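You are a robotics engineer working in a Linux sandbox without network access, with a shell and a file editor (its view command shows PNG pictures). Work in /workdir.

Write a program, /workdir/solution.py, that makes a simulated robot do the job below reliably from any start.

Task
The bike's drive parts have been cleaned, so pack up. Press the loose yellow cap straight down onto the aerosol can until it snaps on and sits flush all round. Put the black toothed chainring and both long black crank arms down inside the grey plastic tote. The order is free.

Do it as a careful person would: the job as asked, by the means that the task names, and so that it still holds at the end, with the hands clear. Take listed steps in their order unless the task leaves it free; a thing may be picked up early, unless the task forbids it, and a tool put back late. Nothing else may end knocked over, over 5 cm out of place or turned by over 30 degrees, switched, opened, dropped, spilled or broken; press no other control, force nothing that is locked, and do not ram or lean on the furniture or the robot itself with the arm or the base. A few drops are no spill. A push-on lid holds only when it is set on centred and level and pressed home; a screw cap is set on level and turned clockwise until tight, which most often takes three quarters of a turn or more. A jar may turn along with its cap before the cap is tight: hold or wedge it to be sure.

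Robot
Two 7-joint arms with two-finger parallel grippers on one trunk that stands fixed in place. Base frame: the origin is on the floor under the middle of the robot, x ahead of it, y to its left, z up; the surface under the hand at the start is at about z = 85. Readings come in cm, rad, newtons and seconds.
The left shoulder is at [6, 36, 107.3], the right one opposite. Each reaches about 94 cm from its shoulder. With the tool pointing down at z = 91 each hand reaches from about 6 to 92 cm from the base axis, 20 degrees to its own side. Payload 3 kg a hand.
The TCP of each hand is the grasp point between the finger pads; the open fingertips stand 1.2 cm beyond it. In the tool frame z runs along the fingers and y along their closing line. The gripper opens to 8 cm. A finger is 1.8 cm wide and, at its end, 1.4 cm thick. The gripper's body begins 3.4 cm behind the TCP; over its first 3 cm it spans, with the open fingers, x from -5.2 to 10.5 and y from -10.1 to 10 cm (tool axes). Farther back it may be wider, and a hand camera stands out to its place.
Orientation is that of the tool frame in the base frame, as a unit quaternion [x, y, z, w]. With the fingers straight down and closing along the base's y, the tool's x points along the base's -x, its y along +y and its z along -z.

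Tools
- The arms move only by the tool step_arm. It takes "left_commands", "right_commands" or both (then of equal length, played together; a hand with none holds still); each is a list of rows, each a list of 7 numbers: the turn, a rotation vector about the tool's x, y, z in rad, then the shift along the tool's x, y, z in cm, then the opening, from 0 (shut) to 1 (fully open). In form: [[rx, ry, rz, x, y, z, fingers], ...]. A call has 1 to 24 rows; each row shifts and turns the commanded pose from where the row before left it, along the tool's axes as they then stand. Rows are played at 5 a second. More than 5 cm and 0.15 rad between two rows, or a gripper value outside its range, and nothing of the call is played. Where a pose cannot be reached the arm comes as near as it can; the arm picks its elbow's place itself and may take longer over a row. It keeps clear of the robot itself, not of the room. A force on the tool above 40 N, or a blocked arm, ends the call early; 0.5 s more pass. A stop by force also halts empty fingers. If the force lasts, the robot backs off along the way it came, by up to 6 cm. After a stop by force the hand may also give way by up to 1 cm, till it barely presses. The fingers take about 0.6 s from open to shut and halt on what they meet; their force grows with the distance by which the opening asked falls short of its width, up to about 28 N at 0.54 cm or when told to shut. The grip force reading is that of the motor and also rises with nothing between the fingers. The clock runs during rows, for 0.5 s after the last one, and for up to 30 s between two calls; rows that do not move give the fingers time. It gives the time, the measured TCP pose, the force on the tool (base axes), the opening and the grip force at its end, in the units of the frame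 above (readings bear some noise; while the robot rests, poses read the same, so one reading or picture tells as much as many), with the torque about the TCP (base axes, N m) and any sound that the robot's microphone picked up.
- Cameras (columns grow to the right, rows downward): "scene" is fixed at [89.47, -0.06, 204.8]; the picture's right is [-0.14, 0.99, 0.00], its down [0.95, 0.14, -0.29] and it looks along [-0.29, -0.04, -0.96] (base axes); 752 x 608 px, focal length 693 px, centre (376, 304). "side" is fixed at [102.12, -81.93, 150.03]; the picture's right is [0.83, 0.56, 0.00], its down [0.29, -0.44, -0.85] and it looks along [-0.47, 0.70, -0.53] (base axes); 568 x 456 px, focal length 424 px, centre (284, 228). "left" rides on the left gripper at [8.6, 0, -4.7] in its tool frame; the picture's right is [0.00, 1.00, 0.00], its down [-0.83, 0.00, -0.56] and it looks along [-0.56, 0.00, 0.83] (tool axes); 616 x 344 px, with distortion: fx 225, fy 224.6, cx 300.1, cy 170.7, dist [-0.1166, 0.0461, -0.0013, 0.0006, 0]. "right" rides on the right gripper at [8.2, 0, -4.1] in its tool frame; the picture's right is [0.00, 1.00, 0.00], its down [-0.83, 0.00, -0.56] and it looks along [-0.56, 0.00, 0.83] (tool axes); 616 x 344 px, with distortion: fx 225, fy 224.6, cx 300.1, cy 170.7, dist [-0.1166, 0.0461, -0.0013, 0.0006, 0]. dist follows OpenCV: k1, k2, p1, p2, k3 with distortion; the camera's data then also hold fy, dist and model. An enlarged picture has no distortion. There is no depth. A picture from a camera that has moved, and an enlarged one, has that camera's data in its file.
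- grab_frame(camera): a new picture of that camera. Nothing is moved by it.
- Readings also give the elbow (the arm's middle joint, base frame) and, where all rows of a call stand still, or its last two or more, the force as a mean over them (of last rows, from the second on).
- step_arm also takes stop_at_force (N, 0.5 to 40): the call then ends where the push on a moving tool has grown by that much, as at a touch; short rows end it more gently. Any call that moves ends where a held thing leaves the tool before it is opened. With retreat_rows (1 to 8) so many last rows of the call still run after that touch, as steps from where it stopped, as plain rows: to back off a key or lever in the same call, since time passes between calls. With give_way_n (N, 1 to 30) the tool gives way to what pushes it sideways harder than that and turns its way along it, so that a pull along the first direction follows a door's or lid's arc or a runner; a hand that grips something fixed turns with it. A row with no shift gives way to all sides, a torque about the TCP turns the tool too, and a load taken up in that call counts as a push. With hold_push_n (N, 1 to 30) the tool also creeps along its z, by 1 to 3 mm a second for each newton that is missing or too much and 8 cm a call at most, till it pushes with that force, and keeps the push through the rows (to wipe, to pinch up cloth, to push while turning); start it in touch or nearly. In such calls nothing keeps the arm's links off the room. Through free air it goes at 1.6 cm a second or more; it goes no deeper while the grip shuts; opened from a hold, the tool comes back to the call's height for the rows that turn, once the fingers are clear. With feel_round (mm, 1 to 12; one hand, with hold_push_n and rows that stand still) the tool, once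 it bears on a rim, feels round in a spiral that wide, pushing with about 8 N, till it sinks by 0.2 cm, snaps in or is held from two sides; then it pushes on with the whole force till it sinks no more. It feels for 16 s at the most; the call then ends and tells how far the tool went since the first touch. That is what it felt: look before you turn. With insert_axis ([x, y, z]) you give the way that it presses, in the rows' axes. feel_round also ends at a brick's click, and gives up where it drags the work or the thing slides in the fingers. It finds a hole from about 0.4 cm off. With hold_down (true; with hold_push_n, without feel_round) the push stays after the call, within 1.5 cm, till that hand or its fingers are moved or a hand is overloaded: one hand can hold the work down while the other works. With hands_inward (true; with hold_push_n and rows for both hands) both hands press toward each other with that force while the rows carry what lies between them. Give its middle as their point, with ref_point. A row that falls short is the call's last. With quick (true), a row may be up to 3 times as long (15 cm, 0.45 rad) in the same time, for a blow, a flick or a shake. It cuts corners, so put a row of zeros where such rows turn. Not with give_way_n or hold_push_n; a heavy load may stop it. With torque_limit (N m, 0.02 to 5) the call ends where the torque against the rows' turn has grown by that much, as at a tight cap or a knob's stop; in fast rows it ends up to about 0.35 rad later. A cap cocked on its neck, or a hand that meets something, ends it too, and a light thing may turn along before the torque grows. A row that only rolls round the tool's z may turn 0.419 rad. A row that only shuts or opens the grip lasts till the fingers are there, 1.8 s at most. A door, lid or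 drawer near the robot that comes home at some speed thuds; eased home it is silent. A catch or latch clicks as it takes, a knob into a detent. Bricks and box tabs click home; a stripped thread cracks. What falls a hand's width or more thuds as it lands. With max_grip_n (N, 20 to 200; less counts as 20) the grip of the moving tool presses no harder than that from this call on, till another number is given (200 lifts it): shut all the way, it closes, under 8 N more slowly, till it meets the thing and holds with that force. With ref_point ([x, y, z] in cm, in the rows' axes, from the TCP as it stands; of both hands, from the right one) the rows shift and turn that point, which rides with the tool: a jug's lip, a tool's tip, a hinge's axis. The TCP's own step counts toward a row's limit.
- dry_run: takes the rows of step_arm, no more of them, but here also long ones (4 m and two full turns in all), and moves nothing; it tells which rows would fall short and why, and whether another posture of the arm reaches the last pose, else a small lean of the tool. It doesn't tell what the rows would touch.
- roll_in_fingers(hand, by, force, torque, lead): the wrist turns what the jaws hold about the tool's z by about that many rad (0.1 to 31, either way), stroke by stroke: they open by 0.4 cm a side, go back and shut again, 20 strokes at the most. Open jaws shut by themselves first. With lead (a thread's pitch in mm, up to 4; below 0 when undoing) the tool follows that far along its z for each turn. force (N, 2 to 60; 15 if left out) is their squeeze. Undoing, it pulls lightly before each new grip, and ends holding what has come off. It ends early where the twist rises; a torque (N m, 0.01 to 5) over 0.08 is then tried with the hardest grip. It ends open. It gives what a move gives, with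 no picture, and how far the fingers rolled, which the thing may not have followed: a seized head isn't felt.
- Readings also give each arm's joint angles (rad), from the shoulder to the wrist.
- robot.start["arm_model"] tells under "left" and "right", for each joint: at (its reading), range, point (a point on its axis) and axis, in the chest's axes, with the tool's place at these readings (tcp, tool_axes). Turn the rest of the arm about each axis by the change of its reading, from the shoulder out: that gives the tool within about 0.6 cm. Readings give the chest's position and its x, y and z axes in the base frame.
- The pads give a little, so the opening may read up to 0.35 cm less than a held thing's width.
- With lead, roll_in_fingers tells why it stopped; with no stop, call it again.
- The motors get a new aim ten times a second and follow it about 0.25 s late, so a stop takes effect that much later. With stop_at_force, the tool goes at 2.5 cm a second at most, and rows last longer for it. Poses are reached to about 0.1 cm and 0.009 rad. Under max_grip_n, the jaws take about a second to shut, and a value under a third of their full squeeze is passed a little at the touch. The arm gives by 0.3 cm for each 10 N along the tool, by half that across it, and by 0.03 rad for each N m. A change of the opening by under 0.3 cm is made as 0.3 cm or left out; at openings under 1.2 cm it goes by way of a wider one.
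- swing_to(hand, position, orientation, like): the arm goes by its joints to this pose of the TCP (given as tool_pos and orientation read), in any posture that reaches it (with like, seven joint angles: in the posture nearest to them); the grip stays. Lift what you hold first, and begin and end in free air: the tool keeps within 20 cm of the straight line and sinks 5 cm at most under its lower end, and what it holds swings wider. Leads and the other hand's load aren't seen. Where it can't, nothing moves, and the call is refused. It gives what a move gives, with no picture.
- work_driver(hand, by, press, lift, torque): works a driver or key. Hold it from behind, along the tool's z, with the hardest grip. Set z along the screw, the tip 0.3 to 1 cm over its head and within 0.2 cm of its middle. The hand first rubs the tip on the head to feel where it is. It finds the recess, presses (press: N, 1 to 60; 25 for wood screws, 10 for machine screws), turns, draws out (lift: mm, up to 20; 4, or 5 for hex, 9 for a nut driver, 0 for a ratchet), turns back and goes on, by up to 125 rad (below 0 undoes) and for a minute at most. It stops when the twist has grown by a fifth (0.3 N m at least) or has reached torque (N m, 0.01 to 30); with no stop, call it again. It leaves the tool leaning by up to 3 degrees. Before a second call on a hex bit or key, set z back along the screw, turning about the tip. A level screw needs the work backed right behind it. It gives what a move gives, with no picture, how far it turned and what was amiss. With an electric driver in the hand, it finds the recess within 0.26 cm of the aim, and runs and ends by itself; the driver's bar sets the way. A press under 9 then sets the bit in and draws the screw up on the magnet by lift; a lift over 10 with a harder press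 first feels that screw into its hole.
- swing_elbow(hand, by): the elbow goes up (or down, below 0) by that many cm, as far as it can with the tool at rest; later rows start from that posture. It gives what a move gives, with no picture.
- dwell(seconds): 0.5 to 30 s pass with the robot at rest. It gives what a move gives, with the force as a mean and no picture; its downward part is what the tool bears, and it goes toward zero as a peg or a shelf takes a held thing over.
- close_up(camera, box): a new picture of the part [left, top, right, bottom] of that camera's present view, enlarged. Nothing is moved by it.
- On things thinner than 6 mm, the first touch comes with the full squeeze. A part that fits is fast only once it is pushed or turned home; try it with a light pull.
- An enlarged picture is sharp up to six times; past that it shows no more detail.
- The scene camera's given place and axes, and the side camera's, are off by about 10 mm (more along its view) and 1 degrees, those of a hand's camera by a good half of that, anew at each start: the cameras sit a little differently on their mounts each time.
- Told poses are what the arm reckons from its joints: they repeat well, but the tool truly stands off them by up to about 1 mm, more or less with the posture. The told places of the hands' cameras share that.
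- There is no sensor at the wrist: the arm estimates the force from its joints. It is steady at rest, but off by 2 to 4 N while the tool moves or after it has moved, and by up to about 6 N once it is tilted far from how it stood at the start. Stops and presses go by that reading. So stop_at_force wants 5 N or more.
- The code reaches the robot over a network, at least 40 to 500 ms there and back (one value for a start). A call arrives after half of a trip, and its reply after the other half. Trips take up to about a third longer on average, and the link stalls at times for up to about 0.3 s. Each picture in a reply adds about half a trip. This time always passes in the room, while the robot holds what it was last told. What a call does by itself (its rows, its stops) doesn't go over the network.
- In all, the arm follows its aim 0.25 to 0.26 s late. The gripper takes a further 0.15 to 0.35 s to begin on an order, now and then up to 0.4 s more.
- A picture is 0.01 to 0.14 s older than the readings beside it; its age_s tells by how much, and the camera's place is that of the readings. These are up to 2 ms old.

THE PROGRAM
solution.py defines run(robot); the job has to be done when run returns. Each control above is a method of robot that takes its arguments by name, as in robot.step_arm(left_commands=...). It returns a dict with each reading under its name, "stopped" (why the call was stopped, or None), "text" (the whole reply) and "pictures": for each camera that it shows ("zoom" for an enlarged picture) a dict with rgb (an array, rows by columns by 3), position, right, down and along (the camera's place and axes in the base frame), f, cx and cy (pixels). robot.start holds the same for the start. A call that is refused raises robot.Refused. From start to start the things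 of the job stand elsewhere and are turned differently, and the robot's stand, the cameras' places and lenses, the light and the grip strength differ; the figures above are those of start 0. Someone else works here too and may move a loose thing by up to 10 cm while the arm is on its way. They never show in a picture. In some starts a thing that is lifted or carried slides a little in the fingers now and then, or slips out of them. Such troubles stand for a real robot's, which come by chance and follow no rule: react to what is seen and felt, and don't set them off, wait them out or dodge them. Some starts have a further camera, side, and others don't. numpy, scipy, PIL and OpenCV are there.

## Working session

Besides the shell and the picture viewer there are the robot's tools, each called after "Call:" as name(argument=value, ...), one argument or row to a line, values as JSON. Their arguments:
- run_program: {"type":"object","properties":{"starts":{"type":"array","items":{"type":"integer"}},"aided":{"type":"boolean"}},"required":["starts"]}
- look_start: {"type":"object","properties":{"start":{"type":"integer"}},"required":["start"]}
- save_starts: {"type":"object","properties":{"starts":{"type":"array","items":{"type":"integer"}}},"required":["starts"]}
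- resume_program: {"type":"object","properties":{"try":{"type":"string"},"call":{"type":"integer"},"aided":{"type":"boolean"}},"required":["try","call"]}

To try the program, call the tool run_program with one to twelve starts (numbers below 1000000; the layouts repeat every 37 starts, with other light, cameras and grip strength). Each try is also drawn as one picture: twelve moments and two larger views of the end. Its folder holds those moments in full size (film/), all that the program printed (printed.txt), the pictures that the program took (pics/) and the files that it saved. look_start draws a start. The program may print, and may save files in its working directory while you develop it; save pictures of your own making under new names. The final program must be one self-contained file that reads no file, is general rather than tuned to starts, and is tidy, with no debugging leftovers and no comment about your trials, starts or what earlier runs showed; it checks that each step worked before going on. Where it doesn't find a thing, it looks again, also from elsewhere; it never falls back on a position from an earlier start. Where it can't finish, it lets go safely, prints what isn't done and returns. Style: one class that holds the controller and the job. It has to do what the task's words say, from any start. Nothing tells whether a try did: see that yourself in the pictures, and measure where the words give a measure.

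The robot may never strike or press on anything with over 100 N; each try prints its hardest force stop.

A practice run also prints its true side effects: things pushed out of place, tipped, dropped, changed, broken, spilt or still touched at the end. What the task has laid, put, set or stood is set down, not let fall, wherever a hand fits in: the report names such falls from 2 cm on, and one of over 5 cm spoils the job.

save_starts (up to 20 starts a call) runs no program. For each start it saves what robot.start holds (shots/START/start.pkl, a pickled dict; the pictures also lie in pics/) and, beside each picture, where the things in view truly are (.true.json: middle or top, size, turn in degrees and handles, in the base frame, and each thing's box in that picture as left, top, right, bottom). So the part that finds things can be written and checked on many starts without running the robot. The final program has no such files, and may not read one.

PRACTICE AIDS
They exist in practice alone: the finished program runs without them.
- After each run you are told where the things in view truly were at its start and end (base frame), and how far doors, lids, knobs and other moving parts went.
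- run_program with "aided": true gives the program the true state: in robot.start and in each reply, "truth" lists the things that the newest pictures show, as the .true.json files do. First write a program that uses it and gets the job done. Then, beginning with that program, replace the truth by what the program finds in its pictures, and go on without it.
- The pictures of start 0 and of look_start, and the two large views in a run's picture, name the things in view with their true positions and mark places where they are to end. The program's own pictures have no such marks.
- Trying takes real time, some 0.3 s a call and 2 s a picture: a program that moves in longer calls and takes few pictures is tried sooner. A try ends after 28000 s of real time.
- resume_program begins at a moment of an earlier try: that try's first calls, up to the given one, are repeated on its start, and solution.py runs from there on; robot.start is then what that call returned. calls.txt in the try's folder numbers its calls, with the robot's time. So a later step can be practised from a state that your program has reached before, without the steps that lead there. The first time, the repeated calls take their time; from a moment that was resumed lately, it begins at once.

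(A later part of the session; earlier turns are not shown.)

```bash
cd /workdir/dev; wc -l core.py; cat build.sh; sed -n 1,330p core.py
```

```text
1142 core.py
#!/bin/bash
# build.sh            -> clean solution.py ; build.sh dbg [extra.py] -> with debug tail
cd /workdir/dev
if [ "$1" = dbg ]; then cat core.py debug.py $2 > ../solution.py; else cp core.py ../solution.py; fi
python -m py_compile ../solution.py && echo built
"""Cap the aerosol can, and pack the chainring and both crank arms into the tote.

Lengths are in cm and angles in degrees, joint angles in rad. Poses are 4 x 4
matrices in the base frame. A thing's pose has its origin on the surface under
its middle; a crank's x runs from its boss to its pedal hole, the tote's x along
its long side.
"""
import itertools

import cv2
import numpy as np
from scipy import fft, ndimage
from scipy.optimize import least_squares
from scipy.spatial.transform import Rotation

SIDE = {"left": 1, "right": -1}
OTHER = {"left": "right", "right": "left"}
FULL_GAP = 8.0
TRAVEL_HEIGHT = 28.0
HOVER = 15.0
TOUCH_FORCE, CAREFUL_FORCE, PRESS_FORCE = 7.0, 10.0, 26.0
EASY_RISK, MOST_RISK = 6.0, 25.0
ATTEMPTS = 6

# The things of the job.
TOTE_HALF, TOTE_HEIGHT, TOTE_LIP, TOTE_FLOOR = np.array([20.0, 15.0]), 18.0, 1.15, 0.4
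CAN_RADIUS, CAN_SHOULDER, CAN_HEIGHT, CAP_SEAT = 3.3, 12.6, 16.2, 13.0
CAP_HEIGHT = 4.55
CAP_PROFILE = ((3.3, 0.0), (3.3, 4.2), (3.0, CAP_HEIGHT))  # radius, height
RING_RADIUS, RING_HOLE = 9.6, 2.15
CRANK_BALANCE = -1.3
HEIGHT = {"ring": 2.1, "crank": 2.4, "cap": CAP_HEIGHT, "can": CAP_SEAT + CAP_HEIGHT}
PARTS = ("ring", "crank 1", "crank 2")

# What a match must score, how far the cap's silhouette may miss, and how far round its place a thing is sought.
LEAST_SCORE = {"ring": 0.6, "crank": 0.66, "cap": 0.7, "tote": 0.33, "can": 0.15}
MOST_MISFIT = 0.35
NEARBY = 14.0

# How each thing is taken: the TCP's height over the bench, its distance from there when the fingertips are
# still clear of the thing, the gap on the way in, the gap asked to hold it, the gaps that show it is held,
# and the gap that frees it. The ring is held from inside its centre hole.
GRIP = {"cap": {"height": 3.15, "clear": 4.0, "open": 8.0, "shut": 0.0, "holds": (5.0, 7.2), "free": 8.0},
        "ring": {"height": 1.7, "clear": 3.0, "open": 0.0, "shut": 8.0, "holds": (0.7, 2.6), "free": 0.0},
        "crank": {"height": 1.55, "clear": 4.0, "open": 5.0, "shut": 0.0, "holds": (1.2, 4.2), "free": 4.4}}
# The pitches of the hand at which each thing can be taken, with their costs.
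PITCHES = {"cap": {0: 0.0, -7: 0.1, -13: 0.4, -19: 0.8, -26: 1.5, -33: 3.0, 7: 0.4, 13: 1.0},
           "ring": {0: 0.0, -10: 2.0, -18: 4.0},
           "crank": {-18: 0.0, -10: 0.3, 0: 0.6, -25: 0.8, 10: 0.8, 18: 1.0, -32: 1.8}}

# The robot as spheres. The hand's are x, y, z, radius in the tool frame; the forearm's are
# the distance back from the wrist, the distance toward the other arm, and the radius; the shoulder's
# and the elbow's are the place along the joint's axis and the radius.
HAND_SPHERES = np.array(
    [[0, y, -5.5, 2.2] for y in np.linspace(-8.2, 8.2, 7)]
    + [[0, y, -8.6, 2.8] for y in np.linspace(-7.6, 7.6, 5)]
    + [[-3.7, 0, -6.3, 1.9], [-3.7, 0, -8.3, 1.9], [5, 0, -8, 1.2]]
    + [[0, y, -13, 2.6] for y in (-6.5, 6.5)]
    + [[0, 0, z, 4.6] for z in (-14, -18, -22, -27)])
FINGER_SPHERES = np.array([[0, 0.7, 0.3, 0.9], [0, 1.2, -1.4, 1.1], [0, 1.7, -2.9, 1.2]])
FOREARM_SPHERES = np.array([[0, -2.5, 5.0], [0, 1, 5.1], [0, 4.5, 5.3], [0, 7.5, 5.3], [7, 8.5, 4.2],
                            [13, 8.5, 3.5], [19, 7, 4], [25, 2, 6], [31, 0, 6]])
SHOULDER_SPHERES = np.array([[-9.0, 5.7], [9.0, 5.7]])
ELBOW_SPHERES = np.array([[-6.0, 6.6], [-2.0, 6.6], [2.0, 6.6], [6.0, 6.6]])

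# Views of the bench: the point looked at, the tool's yaw and pitch, and the distance.
SURVEY = {
    "left": [(46, 24, 0, -30, 55), (60, 28, 0, 0, 42), (48, 24, -90, -15, 44), (60, 26, -180, -25, 42),
             (70, 12, -135, -10, 42), (38, 12, -135, -25, 45)],
    "right": [(42, -16, 0, -30, 60), (78, -18, 0, 0, 45), (72, -24, 90, -15, 42), (78, -18, 180, -34, 42),
              (86, -18, 180, -58, 42)]}
AREA_MIDDLE, AREA_REACH = np.array([62.0, 0.0]), np.array([50.0, 70.0])


def shift(x=0.0, y=0.0, z=0.0):
    pose = np.eye(4)
    pose[:3, 3] = x, y, z
    return pose


def turn(axis, degrees):
    pose = np.eye(4)
    pose[:3, :3] = Rotation.from_euler(axis, degrees, degrees=True).as_matrix()
    return pose


def pointing_down(yaw=0.0, pitch=0.0, roll=0.0):
    """The tool with its camera facing along yaw; a positive pitch swings the fingers that way too."""
    return turn("z", yaw) @ turn("y", -pitch) @ turn("x", roll) @ np.diag([-1.0, 1.0, -1.0, 1.0])


def apply(pose, points):
    return points @ pose[:3, :3].T + pose[:3, 3]


def heading(pose):
    return np.degrees(np.arctan2(pose[1, 0], pose[0, 0]))


def apart(a, b):
    """The distance and the angle between two poses."""
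    angle = Rotation.from_matrix(a[:3, :3].T @ b[:3, :3]).magnitude()
    return np.linalg.norm(a[:3, 3] - b[:3, 3]), np.degrees(angle)


def grid(middle, reach, step, z):
    """Points on a level plane, indexed by x and y."""
    nx, ny = np.round(np.broadcast_to(reach, 2) / step).astype(int)
    x, y = np.meshgrid(np.arange(-nx, nx + 1), np.arange(-ny, ny + 1), indexing="ij")
    return np.stack([middle[0] + step * x, middle[1] + step * y, np.full(x.shape, z)], -1)


def circle(radius, z, count=120):
    angles = np.linspace(0, 2 * np.pi, count, endpoint=False)
    return np.stack([radius * np.cos(angles), radius * np.sin(angles), np.full(count, z)], -1)


def outline(kind, x, y):
    """The signed distance from a thing's outline, seen from above in its own frame."""
    if kind == "tote":
        corner = 2.0
        dx, dy = abs(x) - TOTE_HALF[0] + corner, abs(y) - TOTE_HALF[1] + corner
        return np.hypot(np.maximum(dx, 0), np.maximum(dy, 0)) + np.minimum(np.maximum(dx, dy), 0) - corner
    if kind == "crank":
        spine = np.clip(x, -8.45, 8.9)
        return np.hypot(x - spine, y) - np.interp(spine, [-7, 0, 5, 8.9], [1.8, 1.5, 1.27, 1.35])
    return np.hypot(x, y) - (RING_RADIUS if kind == "ring" else CAN_RADIUS)


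def template(kind, x, y):
    """How a thing looks from above in the picture channel that shows it; nan where that is open."""
    d, r = outline(kind, x, y), np.hypot(x, y)
    if kind == "tote":
        return np.select([d > 1.5, d > 0, d > -TOTE_LIP, d > -3.5], [np.nan, 0, 1, 0], np.nan)
    if kind == "crank":
        return np.select([np.hypot(x - 8.8, y) < 0.8, d < 0, d < 1.2], [np.nan, 0, 1], np.nan)
    if kind == "ring":
        return np.select([r < RING_HOLE, r < 4.8, r < 7.6, r < 8.9, r < 9.8, r < 11], [1, 0, 0.5, 0, 0.6, 1], np.nan)
    if kind == "hub":
        return np.select([r < RING_HOLE, r < 3.0], [1, 0], np.nan)
    return np.select([r < 2.8, r < 4.8, r < 5.8], [1, np.nan, 0], np.nan)


def core(kind):
    """Points well inside a thing, in its own frame."""
    if kind == "crank":
        return grid((-0.5, 0), (8, 0.5), 0.5, 1.3).reshape(-1, 3)
    circles = {"ring": ((2.7, 1.9), (3.9, 1.9)), "cap": ((2.6, 0.7), (2.6, 3.8)), "can": ((2.7, 13.4),)}[kind]
    return np.vstack([circle(radius, z) for radius, z in circles])


def grasps(kind, pitch):
    """The tool poses at which a thing can be taken with a pitch of the hand, in its own frame, and their costs."""
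    height, poses, costs = GRIP[kind]["height"], [], []
    if kind == "crank":
        for offset, yaw, roll in itertools.product((0, -1, 1, -2, 2), (0, 180), (0, -5, 5, -11, 11)):
            lift = 0.54 * np.sin(np.radians(abs(pitch))) + 2.4 * np.sin(np.radians(abs(roll)))
            poses.append(shift(CRANK_BALANCE + offset, 0, height + lift) @ pointing_down(yaw, pitch, roll))
            costs.append(0.3 * offset ** 2 + 0.055 * roll ** 2)
    else:
        poses = [shift(z=height) @ pointing_down(yaw, pitch) for yaw in range(0, 360, 10)]
        costs = np.zeros(len(poses))
    return np.array(poses), np.add(costs, PITCHES[kind][pitch])


def backed_off(kind, poses, distance):
    """Tool poses on the way in to a thing: straight down for the cap, else along the fingers."""
    return shift(z=distance) @ poses if kind == "cap" else poses @ shift(z=-distance)


def way_in(kind, poses):
    return [backed_off(kind, poses, share * HOVER) for share in (0.25, 0.6, 1.0)]


def way_from_above(poses):
    return [shift(z=height) @ poses for height in (4, 8, 13, 20)]


def beside_can(poses):
    """From tool poses with the cap on the can, those from which the hand's camera sees both."""
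    return shift(z=7) @ poses @ shift(x=-3.5)


def way_onto_can(poses):
    return [shift(z=4) @ poses, beside_can(poses)]


class Setback(Exception):
    """A step did not work out; the thing is looked for again and the step repeated."""


class Packer:
    """The controller and the job."""

    def __init__(self, robot):
        self.robot = robot
        self.state = dict(robot.start)
        self.arms = robot.start["arm_model"]
        self.chest = np.array(robot.start["chest position"], float)
        self.gap = {hand: FULL_GAP for hand in SIDE}
        self.mount = {}  # each hand camera's pose in its tool frame
        for hand in SIDE:
            picture = robot.start["pictures"][hand]
            told = np.eye(4)
            told[:3] = np.column_stack([picture[k] for k in ("right", "down", "along", "position")])
            self.mount[hand] = np.linalg.inv(self.pose(hand)) @ told
        self.bench = 85.0
        self.clutter = None
        self.places = {}  # the latest pose of each thing, by name
        self.done = set()  # the names of the things that are where they belong
        self.held = None  # the hand that holds a thing, its name, and its pose in the tool frame
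        self.calibrated = set()
        self.surveys = 0
        self.heard = []
        self.rays = {}

    # ------------------------------------------------------------------ readings

    def call(self, control, **arguments):
        reply = getattr(self.robot, control)(**arguments)
        self.state.update(reply)
        if reply.get("heard"):
            self.heard.append(str(reply["heard"]))
        return reply

    def pose(self, hand):
        pose = shift(*self.state[hand + "_tool_pos"])
        pose[:3, :3] = Rotation.from_quat(self.state[hand + "_orientation"]).as_matrix()
        return pose

    def joints(self, hand):
        return np.array(self.state[hand + "_joint angles"], float)

    def width(self, hand):
        return self.state[hand + "_finger_gap"]

    # ------------------------------------------------------------------ kinematics and clearance

    def forward(self, hand, q):
        """Tool poses, joint points and joint axes for rows of joint angles."""
        arm, q = self.arms[hand], np.atleast_2d(q)
        rot, offset = np.tile(np.eye(3), (len(q), 1, 1)), np.tile(self.chest, (len(q), 1))
        points, axes = [], []
        for j, (axis, point) in enumerate(zip(np.array(arm["axis"]), np.array(arm["point"]))):
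            points.append(rot @ point + offset)
            axes.append(rot @ axis)
            rot = rot @ Rotation.from_rotvec(np.outer(q[:, j] - arm["at"][j], axis)).as_matrix()
            offset = points[-1] - rot @ point
        poses = np.tile(np.eye(4), (len(q), 1, 1))
        poses[:, :3, :3] = rot @ np.array(arm["tool_axes"]).T
        poses[:, :3, 3] = rot @ np.array(arm["tcp"]) + offset
        return poses, np.stack(points, 1), np.stack(axes, 1)

    def solve(self, hand, poses, seed=None, elbow=0.0):
        """Joint angles for tool poses, and whether each is reached with room to spare."""
        arm, poses = self.arms[hand], np.reshape(poses, (-1, 4, 4))
        low, high = np.array(arm["range"]).T
        low, high = low + 0.08, high - 0.08
        low[3] = 0.7  # short of the stretched elbow
        if seed is None:
            way = poses[:, :3, 3] - self.chest - arm["point"][0]
            q = np.tile([0, 0.4, 0, 1.6, 0, 2.0, 0], (len(poses), 1))
            q[:, 0] = np.arctan2(way[:, 1], way[:, 0]) * arm["axis"][0][2] - elbow
            q[:, 2] = elbow
            now, _, axes = self.forward(hand, q)
            q[:, 6] = np.arctan2((np.cross(now[:, :3, 1], poses[:, :3, 1]) * axes[:, 6]).sum(1),
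                                 (now[:, :3, 1] * poses[:, :3, 1]).sum(1))
        else:
            q = np.broadcast_to(seed, (len(poses), 7)).copy()
        lever = 30.0
        for _ in range(14):
            now, points, axes = self.forward(hand, q)
            twist = Rotation.from_matrix(poses[:, :3, :3] @ now[:, :3, :3].transpose(0, 2, 1)).as_rotvec()
            error = np.hstack([poses[:, :3, 3] - now[:, :3, 3], lever * twist])
            jacobian = np.concatenate([np.cross(axes, now[:, None, :3, 3] - points), lever * axes], 2)
            gram = jacobian.transpose(0, 2, 1) @ jacobian + np.eye(6)
            step = (jacobian @ np.linalg.solve(gram, error[..., None]))[..., 0]
            q += step / np.maximum(1, abs(step).max(1, keepdims=True) / 0.4)
            q[:, :6] = np.clip(q[:, :6], low[:6] - 0.05, high[:6] + 0.05)
        middle = (low[6] + high[6]) / 2
        q[:, 6] = (q[:, 6] - middle + np.pi) % (2 * np.pi) + middle - np.pi
        return q, (np.linalg.norm(error, axis=1) < 0.1) & ((q >= low) & (q <= high)).all(1)

    def spheres(self, hand, q, gap):
        """Centres and radii of the spheres round an arm; the first six are its fingers, the last two its shoulder."""
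        poses, points, axes = self.forward(hand, q)
        finger = FINGER_SPHERES + [0, gap / 2, 0, 0]
        camera = np.append(apply(self.mount[hand], np.array([0, 0, -1.3])), 2.2)
        local = np.vstack([finger, finger * [1, -1, 1, 1], HAND_SPHERES, camera])
        on_hand = poses[:, None, :3, 3] + local[:, :3] @ poses[:, :3, :3].transpose(0, 2, 1)
        on_arm = (points[:, None, 5] + FOREARM_SPHERES[:, :1] * SIDE[hand] * axes[:, None, 4]
                  - FOREARM_SPHERES[:, 1:2] * SIDE[hand] * axes[:, None, 5])
        on_shoulder = points[:, None, 1] + SHOULDER_SPHERES[:, :1] * axes[:, None, 1]
        on_elbow = points[:, None, 3] + ELBOW_SPHERES[:, :1] * axes[:, None, 3]
        return (np.concatenate([on_hand, on_arm, on_elbow, on_shoulder], 1),
                np.concatenate([part[:, -1] for part in (local, FOREARM_SPHERES, ELBOW_SPHERES, SHOULDER_SPHERES)]))

    def edge_distance(self, name, points):
        """The signed distance of points from a named thing's outline, seen from above."""
        local = apply(np.linalg.inv(self.places[name]), points)
        return outline(name.split()[0], local[..., 0], local[..., 1])

    def height_map(self, *without):
        """The heights of the clutter and of the job's loose things, on a 1 cm grid."""
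        cells, heights = grid(AREA_MIDDLE, AREA_REACH, 1.0, self.bench), self.clutter.copy()
        heights[self.edge_distance("tote", cells) < 1.5] = 0
        for name in self.places.keys() - {"tote", *without}:
            inside = -self.edge_distance(name, cells)
            heights[inside > 0] = HEIGHT[name.split()[0]]
            if name == "can" and name not in self.done:
                heights[inside > 0] = np.interp(inside[inside > 0], [0, 2], [CAN_SHOULDER, CAN_HEIGHT])
        return heights

    def height_at(self, heights, points):
        index = np.moveaxis(points[..., :2] - AREA_MIDDLE + AREA_REACH, -1, 0)
        return ndimage.map_coordinates(heights, index, order=1, mode="nearest")

    def distance_field(self, *without):
        """The distance from the nearest thing on the bench, on a 1 cm grid."""
        free = np.arange(32) + 0.5 > self.height_map(*without)[..., None]
        return ndimage.distance_transform_edt(free) - ndimage.distance_transform_edt(~free) + 0.5 - free

    def risk(self, hand, q, gap, field):
        """A cost for postures that come near the bench, the tote or the things that stand about."""
        centres, radii = self.spheres(hand, q, gap)
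        height = centres[..., 2] - self.bench
        across = abs(self.edge_distance("tote", centres) + TOTE_LIP / 2) - TOTE_LIP / 2 - 0.1
        tote = (np.hypot(np.maximum(across, 0), np.maximum(height - TOTE_HEIGHT, 0)) - radii).min(1)
        floor = (height - radii)[:, 6:].min(1)
        index = np.concatenate([centres[..., :2] - AREA_MIDDLE + AREA_REACH, height[..., None] - 0.5], -1)
```

```bash
cd /workdir/dev; sed -n 330,740p core.py
```

```text
        index = np.concatenate([centres[..., :2] - AREA_MIDDLE + AREA_REACH, height[..., None] - 0.5], -1)
        things = ndimage.map_coordinates(field, np.moveaxis(index, -1, 0), order=1, mode="nearest") - radii
        return (5 * np.maximum(1.5 - tote, 0) ** 2 + 10 * np.maximum(2.9 - floor, 0) ** 2
                + 3 * np.maximum(1.2 - things[:, 6:-2].min(1), 0) ** 2
                + 3 * np.maximum(0.4 - things[:, :6].min(1), 0) ** 2)

    def choose(self, hands, poses, costs, gap, field, approach, elbows=(0.0,)):
        """The cheapest of some tool poses, with the risk on the way in: cost, hand, index, joints.

        approach gives the poses on the way in, for an array of final poses.
        """
        poses, best = np.array(poses), (np.inf, None, None, None)
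        for hand, elbow in itertools.product(hands, elbows):
            q, reached = self.solve(hand, poses, elbow=elbow)
            keep = np.flatnonzero(reached)
            if not len(keep):
                continue
            q = q[keep]
            base = (np.array(costs)[keep] + 0.4 * abs(elbow) + 6 * np.maximum(1.0 - q[:, 3], 0)
                    + 0.08 * np.maximum(-SIDE[hand] * poses[keep, 1, 3], 0) + 0.05 * abs(q[:, 6]))
            risk = self.risk(hand, q, gap, field)
            order = np.argsort(base + risk)[:120]
            keep, q, base, risk = keep[order], q[order], base[order], risk[order]
            on_way = q
            for stage in approach(poses[keep]):
                on_way, reached = self.solve(hand, stage, seed=on_way)
                risk = np.where(reached, np.maximum(risk, self.risk(hand, on_way, gap, field)), np.inf)
            k = np.argmin(base + risk)
            if base[k] + risk[k] < best[0]:
                best = (base[k] + risk[k], hand, keep[k], q[k])
        return best

    # ------------------------------------------------------------------ motion

    def follow(self, hand, path, **options):
        """Play a list of tool poses as rows; tell why the arm stopped early, if it did."""
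        rows, last = [], self.pose(hand)
        for pose in path:
            step, last = np.linalg.inv(last) @ pose, pose
            rotation = Rotation.from_matrix(step[:3, :3]).as_rotvec()
            rows.append([*rotation.tolist(), *step[:3, 3].tolist(), self.gap[hand] / FULL_GAP])
        for first in range(0, len(rows), 24):
            stopped = self.call("step_arm", **{hand + "_commands": rows[first:first + 24]}, **options)["stopped"]
            if stopped:
                return stopped
        return None

    def line(self, hand, goal, step=3.5, **options):
        """Move the tool straight to a pose; tell why it stopped early, if it did."""
        start = self.pose(hand)
        distance, angle = apart(start, goal)
        rotation = Rotation.from_matrix(start[:3, :3].T @ goal[:3, :3]).as_rotvec()
        count, path = int(max(distance / step, angle / 7)) + 1, []
        for share in np.arange(1, count + 1) / count:
            path.append(start + share * (goal - start))
            path[-1][:3, :3] = start[:3, :3] @ Rotation.from_rotvec(share * rotation).as_matrix()
        return self.follow(hand, path, **options)

    def reach(self, hand, goal, tolerance=0.5, **options):
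        """Move straight to a pose that is to be reached freely."""
        for _ in range(3):
            stopped = self.line(hand, goal, **options)
            if stopped:
                raise Setback(stopped)
            distance, angle = apart(self.pose(hand), goal)
            if distance < tolerance and angle < 1.5:
                return
        if distance > 1 or angle > 4:
            raise Setback("the %s hand fell short" % hand)

    def raised(self, hand, pose, q):
        """A pose lifted to travel height, and drawn in as far as the arm needs; with its joints."""
        rise = max(self.bench + TRAVEL_HEIGHT - pose[2, 3], 0)
        inward = (self.chest + self.arms[hand]["point"][0] - pose[:3, 3])[:2]
        poses = [shift(*(pull * inward / np.linalg.norm(inward)), rise) @ pose for pull in range(0, 21, 2)]
        joints, reached = self.solve(hand, poses, seed=q)
        k = np.argmax(reached) if rise > 0.5 else 0
        return poses[k], joints[k]

    def rise(self, hand):
        """Lift the tool to travel height."""
        top, _ = self.raised(hand, self.pose(hand), self.joints(hand))
        if top[2, 3] > self.pose(hand)[2, 3] + 1.5:
            stopped = self.line(hand, top)
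            if stopped:
                raise Setback(stopped)

    def travel(self, hand, goal, q):
        """Go over everything on the bench to above a pose, in the posture of the joint angles q."""
        self.rise(hand)
        top, q = self.raised(hand, goal, q)
        start, here = self.joints(hand), self.pose(hand)
        for count in itertools.count(2):
            shares = np.arange(1, count + 1) / count
            path = self.forward(hand, start + np.outer(shares, q - start))[0]
            path[:, 2, 3] = np.maximum(path[:, 2, 3], min(here[2, 3], top[2, 3]))
            path[-1] = top
            steps = np.array([apart(a, b) for a, b in zip([here, *path], path)])
            if (steps < [4.0, 8.0]).all():
                break
        stopped = self.follow(hand, path)
        if stopped:
            raise Setback(stopped)
        if abs(self.joints(hand) - q).max() > 0.12:
            try:
                self.call("swing_to", hand=hand, position=top[:3, 3].tolist(), like=q.tolist(),
                          orientation=Rotation.from_matrix(top[:3, :3]).as_quat().tolist())
            except self.robot.Refused:
                if apart(self.pose(hand), top)[0] > 2:
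                    raise Setback("the %s arm finds no way" % hand)

    def go(self, hand, goal, q):
        """Bring the tool to a pose in free air, with the other arm out of the way."""
        self.park(OTHER[hand])
        q = self.solve(hand, goal, seed=q)[0][0]
        distance, angle = apart(self.pose(hand), goal)
        if distance > 4 or angle > 15 or abs(self.joints(hand) - q).max() > 0.6:
            self.travel(hand, goal, q)
        self.reach(hand, goal)

    def park(self, hand, aside=52.0):
        """Move an arm to its own side, with its camera facing the middle of the bench."""
        goal = shift(38, aside * SIDE[hand], self.bench + 48) @ pointing_down(-90 * SIDE[hand], 4)
        if apart(self.pose(hand), goal)[0] > 3:
            self.travel(hand, goal, self.solve(hand, goal)[0][0])

    def fingers(self, hand, gap):
        """Drive the fingers toward a gap; tell the gap at which they stand."""
        if gap != self.gap[hand]:
            self.gap[hand] = gap
            self.follow(hand, [self.pose(hand)] * 3)
        return self.width(hand)

    # ------------------------------------------------------------------ pictures

    def snap(self, hand):
        view = dict(self.call("grab_frame", camera=hand)["pictures"][hand])
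        view.update(hand=hand, tool=self.pose(hand),
                    arms={h: (self.joints(h), self.width(h)) for h in SIDE})
        return view

    def camera(self, view):
        return view["tool"] @ self.mount[view["hand"]]

    def project(self, view, points):
        """The pixels at which a view shows points of the base frame."""
        local = apply(np.linalg.inv(self.camera(view)), points)
        depth = np.maximum(local[..., 2], 1e-3)
        x, y = np.clip(local[..., 0] / depth, -5, 5), np.clip(local[..., 1] / depth, -5, 5)
        k1, k2, p1, p2, k3 = view.get("dist", np.zeros(5))
        r2 = x * x + y * y
        gain = 1 + r2 * (k1 + r2 * (k2 + r2 * k3))
        x, y = x * gain + 2 * p1 * x * y + p2 * (r2 + 2 * x * x), y * gain + p1 * (r2 + 2 * y * y) + 2 * p2 * x * y
        return np.stack([view["cx"] + view["f"] * x, view["cy"] + view.get("fy", view["f"]) * y], -1)

    def pixel_rays(self, view):
        """The unit ray of each pixel, in the camera's frame."""
        if view["hand"] not in self.rays:
            rows, columns = view["rgb"].shape[:2]
            pixels = np.stack(np.meshgrid(np.arange(columns), np.arange(rows)), -1).reshape(-1, 1, 2)
            lens = np.array([[view["f"], 0, view["cx"]], [0, view.get("fy", view["f"]), view["cy"]], [0, 0, 1]])
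            flat = cv2.undistortPointsIter(pixels.astype(float), lens, np.array(view.get("dist", np.zeros(5))),
                                           None, None, (cv2.TERM_CRITERIA_COUNT, 20, 0))
            rays = np.dstack([flat.reshape(rows, columns, 2), np.ones((rows, columns))])
            self.rays[view["hand"]] = rays / np.linalg.norm(rays, axis=2, keepdims=True)
        return self.rays[view["hand"]]

    def sample(self, view, image, points):
        """The values of one of a view's images at points of the base frame; nan outside of it."""
        pixels = self.project(view, points).astype(np.float32).reshape(-1, 2)
        padded = np.pad(pixels, ((0, -len(pixels) % 1024), (0, 0))).reshape(-1, 1024, 2)
        values = cv2.remap(image, padded, None, cv2.INTER_LINEAR, borderValue=(np.nan,) * 4)
        return values.reshape(-1, *image.shape[2:])[:len(pixels)].reshape(*points.shape[:-1], *image.shape[2:])

    def develop(self, view):
        """Add the images that the finders work on, with the robot blanked out."""
        smooth = cv2.GaussianBlur(view["rgb"].astype(np.float32), (0, 0), 0.8)
        red, green, blue = np.moveaxis(smooth, 2, 0)
        warmth = np.log((red + 12) / (blue + 12))
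        hue = (green - blue) / np.maximum(red - blue, 10)
        bench = (warmth > 0.5) & (red > 60) & (hue > 0.2) & (hue < 0.62)
        if bench.mean() > 0.03:
            level, usual_warmth, usual_hue = (np.median(image[bench]) for image in (red, warmth, hue))
        else:
            level, usual_warmth, usual_hue = 1.5 * np.median(red), 0.9, 0.47
        warm = np.clip((warmth / usual_warmth - 0.4) / 0.3, 0, 1)
        grey = (1 - warm) * np.minimum(green / level, 1)
        ridge = cv2.morphologyEx(np.log(grey + 0.1), cv2.MORPH_TOPHAT,
                                 cv2.getStructuringElement(cv2.MORPH_ELLIPSE, (15, 15)))
        images = {
            "rgb_level": smooth / level,
            "bench": warm * np.clip((red / level - 0.25) / 0.1, 0, 1) * (abs(hue - usual_hue + 0.04) < 0.17),
            "light": np.clip(np.log(np.maximum(red / level, 0.01) / 0.18) / np.log(0.75 / 0.18), 0, 1),
            "grey": grey,
            "ridge": np.clip(ridge / 0.25, 0, 1),
            "yellow": np.clip((hue - usual_hue - 0.05) / 0.1, 0, 1) * np.clip(warmth / usual_warmth / 0.15 - 2.5, 0, 1)}
        balls = []
        for hand, (q, gap) in view["arms"].items():
            centres, radii = self.spheres(hand, q, gap)
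            balls.append(np.column_stack([centres[0], radii + 0.35]))
        rays, hidden = self.pixel_rays(view).astype(np.float32), np.zeros(red.shape, bool)
        balls = np.vstack(balls)
        for centre, radius in zip(apply(np.linalg.inv(self.camera(view)), balls[:, :3]), balls[:, 3]):
            if centre[2] > 0 and centre @ centre > (radius + 2) ** 2:
                hidden |= rays @ centre.astype(np.float32) > np.sqrt(centre @ centre - radius ** 2)
        for name, image in images.items():
            view[name] = image.astype(np.float32)
            view[name][hidden] = np.nan
        view["rgb_level"][ndimage.binary_dilation(ndimage.binary_opening(view["yellow"] > 0.5, iterations=4),
                                                  iterations=4)] = np.nan
        return view

    def look(self, hand):
        return self.develop(self.snap(hand))

    def look_at(self, hand, x, y, yaw, pitch, distance):
        """Take a picture of a point on the bench; none if the arm cannot get there."""
        tool = pointing_down(yaw, pitch)
        camera = tool @ self.mount[hand]
        goal = shift(*([x, y, self.bench] - distance * camera[:3, 2] - camera[:3, 3])) @ tool
        q, reached = self.solve(hand, goal)
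        if not reached[0]:
            return None
        self.go(hand, goal, q[0])
        return self.snap(hand)

    def calibrate(self, hand, views):
        """Correct a hand camera's mount so that all views agree on the grain of the bench."""
        step, features = 0.15, []
        middle = np.mean([spot[:2] for spot in SURVEY[hand][1:]], 0)
        points = grid(middle, 28, step, self.bench)
        finder = cv2.SIFT_create(3000, contrastThreshold=0.005, enable_precise_upscale=True)
        for view in views:
            self.develop(view)
            flat = np.nan_to_num(self.sample(view, view["rgb"][..., 1].astype(np.float32), points))
            mask = ndimage.uniform_filter(np.nan_to_num(self.sample(view, view["bench"], points)), 11) > 0.85
            keys, looks = finder.detectAndCompute(flat.astype(np.uint8), mask.astype(np.uint8))
            if len(keys) > 30:
                places = points[0, 0] + step * np.array([[key.pt[1], key.pt[0], 0] for key in keys])
                features.append((places[:, :2], looks, view["tool"], apply(np.linalg.inv(self.camera(view)), places)))
        pairs = []
        for (xy_a, looks_a, tool_a, rays_a), (xy_b, looks_b, tool_b, rays_b) in itertools.combinations(features, 2):
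            near = (np.linalg.norm(xy_a[:, None] - xy_b, axis=2) < 7).astype(np.uint8)
            matches = [(m[0].queryIdx, m[0].trainIdx) for m in cv2.BFMatcher().knnMatch(looks_a, looks_b, 2, mask=near)
                       if len(m) == 2 and m[0].distance < 0.8 * m[1].distance]
            if len(matches) >= 25:
                a, b = np.array(matches).T
                good = cv2.findHomography(xy_a[a], xy_b[b], cv2.RANSAC, 0.25)[1].ravel() > 0
                if good.sum() >= 25:
                    pairs.append((tool_a, rays_a[a[good]], tool_b, rays_b[b[good]]))
        if len(pairs) < 4:
            return False

        def mounted(x):
            return self.mount[hand] @ shift(*x[:3]) @ turn("xyz", x[3:6])

        def on_bench(camera, rays, z):
            rays = rays @ camera[:3, :3].T
            return camera[:2, 3] + rays[:, :2] * (z - camera[2, 3]) / rays[:, 2:]

        def misfit(x):
            mount = mounted(x)
            return np.concatenate([(on_bench(ta @ mount, a, x[6]) - on_bench(tb @ mount, b, x[6])).ravel()
                                   for ta, a, tb, b in pairs])

        fit = least_squares(misfit, [0, 0, 0, 0, 0, 0, self.bench], loss="soft_l1", f_scale=0.1)
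        if np.median(abs(fit.fun)) > 0.15:
            return False
        self.mount[hand], self.bench = mounted(fit.x), fit.x[6]
        return True

    def carve(self, views):
        """Heights on the bench: space is free wherever some view sees bare bench through it."""
        levels = np.arange(16) + 0.5
        cells = grid(AREA_MIDDLE, AREA_REACH, 1.0, self.bench)
        voxels = cells[:, :, None] + levels[:, None] * [0, 0, 1]
        solid = np.ones(voxels.shape[:3], bool)
        for view in views:
            solid &= ~(self.sample(view, view["bench"], voxels) > 0.8)
        solid[..., :5] = np.maximum.accumulate(solid[..., 4::-1], 2)[..., ::-1]  # fill under overhangs
        self.clutter = np.cumprod(solid, 2).sum(2).astype(float)

    # ------------------------------------------------------------------ finding things

    def match(self, views, kind, middle, level, reach, step, angles):
        """Correlate the template of a thing that lies at a level with views: points, scores, angles.

        At each point, the two views that fit best count.
        """
        channel, height, size = {"tote": ("ridge", TOTE_HEIGHT, 26.0), "crank": ("light", 1.3, 11.6),
                                 "ring": ("light", 1.3, 11.0), "hub": ("light", 1.9, 3.1),
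                                 "cap": ("yellow", 2.3, 6.0)}[kind]
        margin = int(size / step)
        patch = grid((0, 0), margin * step, step, 0.0)
        points = grid(middle, np.add(reach, margin * step), step, level + height)
        shape = [fft.next_fast_len(n, real=True) for n in points.shape[:2]]
        points_in = points[margin:-margin, margin:-margin]
        spectra = []
        for view in views:
            flat = self.sample(view, view[channel], points)
            seen, flat = np.isfinite(flat).astype(np.float32), np.nan_to_num(flat)
            spectra.append(fft.rfft2(np.array([seen, seen, seen, flat, flat, flat * flat]), shape))
        best, best_angle = np.full(points_in.shape[:2], -1.0), np.zeros(points_in.shape[:2])
        for angle in angles:
            local = apply(turn("z", -angle), patch)
            wanted = template(kind, local[..., 0], local[..., 1]).astype(np.float32)
            used, wanted = np.isfinite(wanted).astype(np.float32), np.nan_to_num(wanted)
            kernels = fft.rfft2(np.array([used, wanted, wanted * wanted]), shape).conj()[[0, 1, 2, 0, 1, 0]]
            scores = []
            for spectrum in spectra:
                sums = fft.irfft2(spectrum * kernels, shape)[:, :len(best), :best.shape[1]]
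                t, tt, f, ft, ff = sums[1:] / np.maximum(sums[0], 1)
                spread = (np.maximum(tt - t * t, 0) + 0.003) * (np.maximum(ff - f * f, 0) + 0.003)
                scores.append((ft - f * t) / np.sqrt(spread) * np.sqrt(np.maximum(sums[0], 0) / used.sum()))
            score = np.sort(scores, 0)[-2:].mean(0)
            best_angle[score > best] = angle
            best = np.maximum(best, score)
        return points_in, best, best_angle

    def can_scores(self, views, points, blur):
        """How well the can's edges show in the views if it stands at the points."""
        spokes, up, points, scores = circle(1, 0, 16), np.array([0, 0, 1.0]), points[..., None, :], []
        for view in views:
            side = np.cross(up, self.camera(view)[:3, 3] - points)
            side /= np.linalg.norm(side, axis=-1, keepdims=True)
            circles = np.broadcast_to(spokes, (*points.shape[:-2], 16, 3))
            out = np.concatenate([circles, circles, side.repeat(6, -2), -side.repeat(6, -2)], -2)
            radius = np.array([CAN_RADIUS] * 16 + [1.45] * 16 + [CAN_RADIUS] * 12)[:, None]
            height = np.array([CAN_SHOULDER] * 16 + [15.0] * 16 + [6, 7.5, 9, 10, 11, 12] * 2)[:, None]
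            edge, along = points + radius * out + height * up, np.cross(up, out)
            along[..., 32:, :] = up
            across, lengthwise = (
                np.minimum(np.linalg.norm(self.sample(view, view["rgb_level"], edge + blur * way)
                                          - self.sample(view, view["rgb_level"], edge - blur * way), axis=-1), 0.4)
                for way in (out, along))
            top = self.sample(view, view["grey"], points + 2.2 * spokes[::2] + 14 * up)
            metal = np.clip(np.nan_to_num(top).mean(-1) / 0.4, 0, 1)
            scores.append(np.nan_to_num(across - lengthwise).mean(-1) / 0.4 * metal)
        return np.sort(scores, 0)[-3:].mean(0)

    def tote_floor(self, view):
        """A view cut down to the free floor of the tote, in which only what is clearly darker shows."""
        eye = self.camera(view)[:3, 3]
        rays = self.pixel_rays(view) @ self.camera(view)[:3, :3].T
        floor, rim = (eye + rays * (self.bench + height - eye[2]) / np.minimum(rays[..., 2:], -1e-3)
                      for height in (1.5, TOTE_HEIGHT))
        free = (self.edge_distance("tote", floor) < -TOTE_LIP) & (self.edge_distance("tote", rim) < -TOTE_LIP - 0.3)
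        for name in self.done & set(PARTS):
            free &= self.edge_distance(name, floor) > 0.4
        free &= np.isfinite(view["light"])
        ceiling = np.median(view["light"][free]) - 0.1 if free.any() else 0
        return dict(view, light=np.where(free, np.minimum(view["light"], ceiling) / 4, np.nan).astype(np.float32))

    def sift_cranks(self, name, points, scores, angles):
        """Mark down the matches of a crank that lie on tall things or on the other crank."""
        tall = self.clutter > 4
        if "tote" in self.places:
            tall &= self.edge_distance("tote", grid(AREA_MIDDLE, AREA_REACH, 1.0, self.bench)) > 3
        scores -= 0.5 * self.height_at(ndimage.uniform_filter(tall.astype(float), 9), points)
        for other in self.places.keys() & set(PARTS[1:]) - {name}:
            in_line = abs(np.sin(np.radians(angles - heading(self.places[other])))) < 0.3
            scores[in_line & (self.edge_distance(other, points) < 0.5)] = -1

    def find(self, name, views, near=None):
        """The pose of a thing in the views, searched round a pose or all over; none if it doesn't show."""
        kind = name.split()[0]
        middle, reach = (AREA_MIDDLE, AREA_REACH) if near is None else (near[:2, 3], NEARBY)
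        level, least = self.bench, LEAST_SCORE[kind]
        if name in PARTS and near is not None and self.edge_distance("tote", near[:3, 3]) < 0:
            views = [self.tote_floor(view) for view in views]
            level, least = level + 1.5, least / 2  # it may lie across the other parts
        if kind == "can":
            points = grid(middle, reach, 0.5 if near is None else 0.3, level)
            scores, angles = np.zeros((2, *points.shape[:2]))
            tall = (self.height_at(self.clutter, points) > 3) | (near is not None)
            scores[tall] = self.can_scores(views, points[tall], 0.4)
        else:
            angles = {"tote": np.arange(0, 180, 2), "crank": np.arange(0, 360, 5)}.get(kind, (0,))
            points, scores, angles = self.match(views, kind, middle, level, reach, 0.45, angles)
        if kind == "crank":
            self.sift_cranks(name, points, scores, angles)
        k = np.unravel_index(np.argmax(scores), scores.shape)
        self.score, self.fine = scores[k], 0
        if scores[k] < 0.8 * least:
            return None
        rough = shift(*points[k][:2], level) @ turn("z", angles[k])
        if kind != "cap":
            pose, score = self.refine(kind, views, rough)
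            self.fine = score
            return pose if score >= least else None
        if near is None:
            return rough
        pose, misfit = self.fit_cap(views[0], rough, lambda x: shift(x[0], x[1]) @ rough)
        return pose if misfit < MOST_MISFIT else None

    def refine(self, kind, views, rough):
        """The best match of a thing close to a rough pose: its pose and its score."""
        middle, level = rough[:2, 3], rough[2, 3]
        if kind == "can":
            points = grid(middle, 0.7, 0.05, level)
            scores = ndimage.gaussian_filter(self.can_scores(views, points, 0.17), 1)
            angles = np.zeros(scores.shape)
        elif kind == "ring":
            points, scores, angles = self.match(views, "hub", middle, level, 1.2, 0.06, (0,))
        else:
            step, spread = {"tote": (0.2, 2.0), "crank": (0.12, 4.0)}[kind]
            points, scores, angles = self.match(views, kind, middle, level, 1.2, step,
                                                heading(rough) + np.linspace(-spread, spread, 9))
        k = np.unravel_index(np.argmax(scores), scores.shape)
        return shift(*points[k][:2], level) @ turn("z", angles[k]), scores[k]
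```

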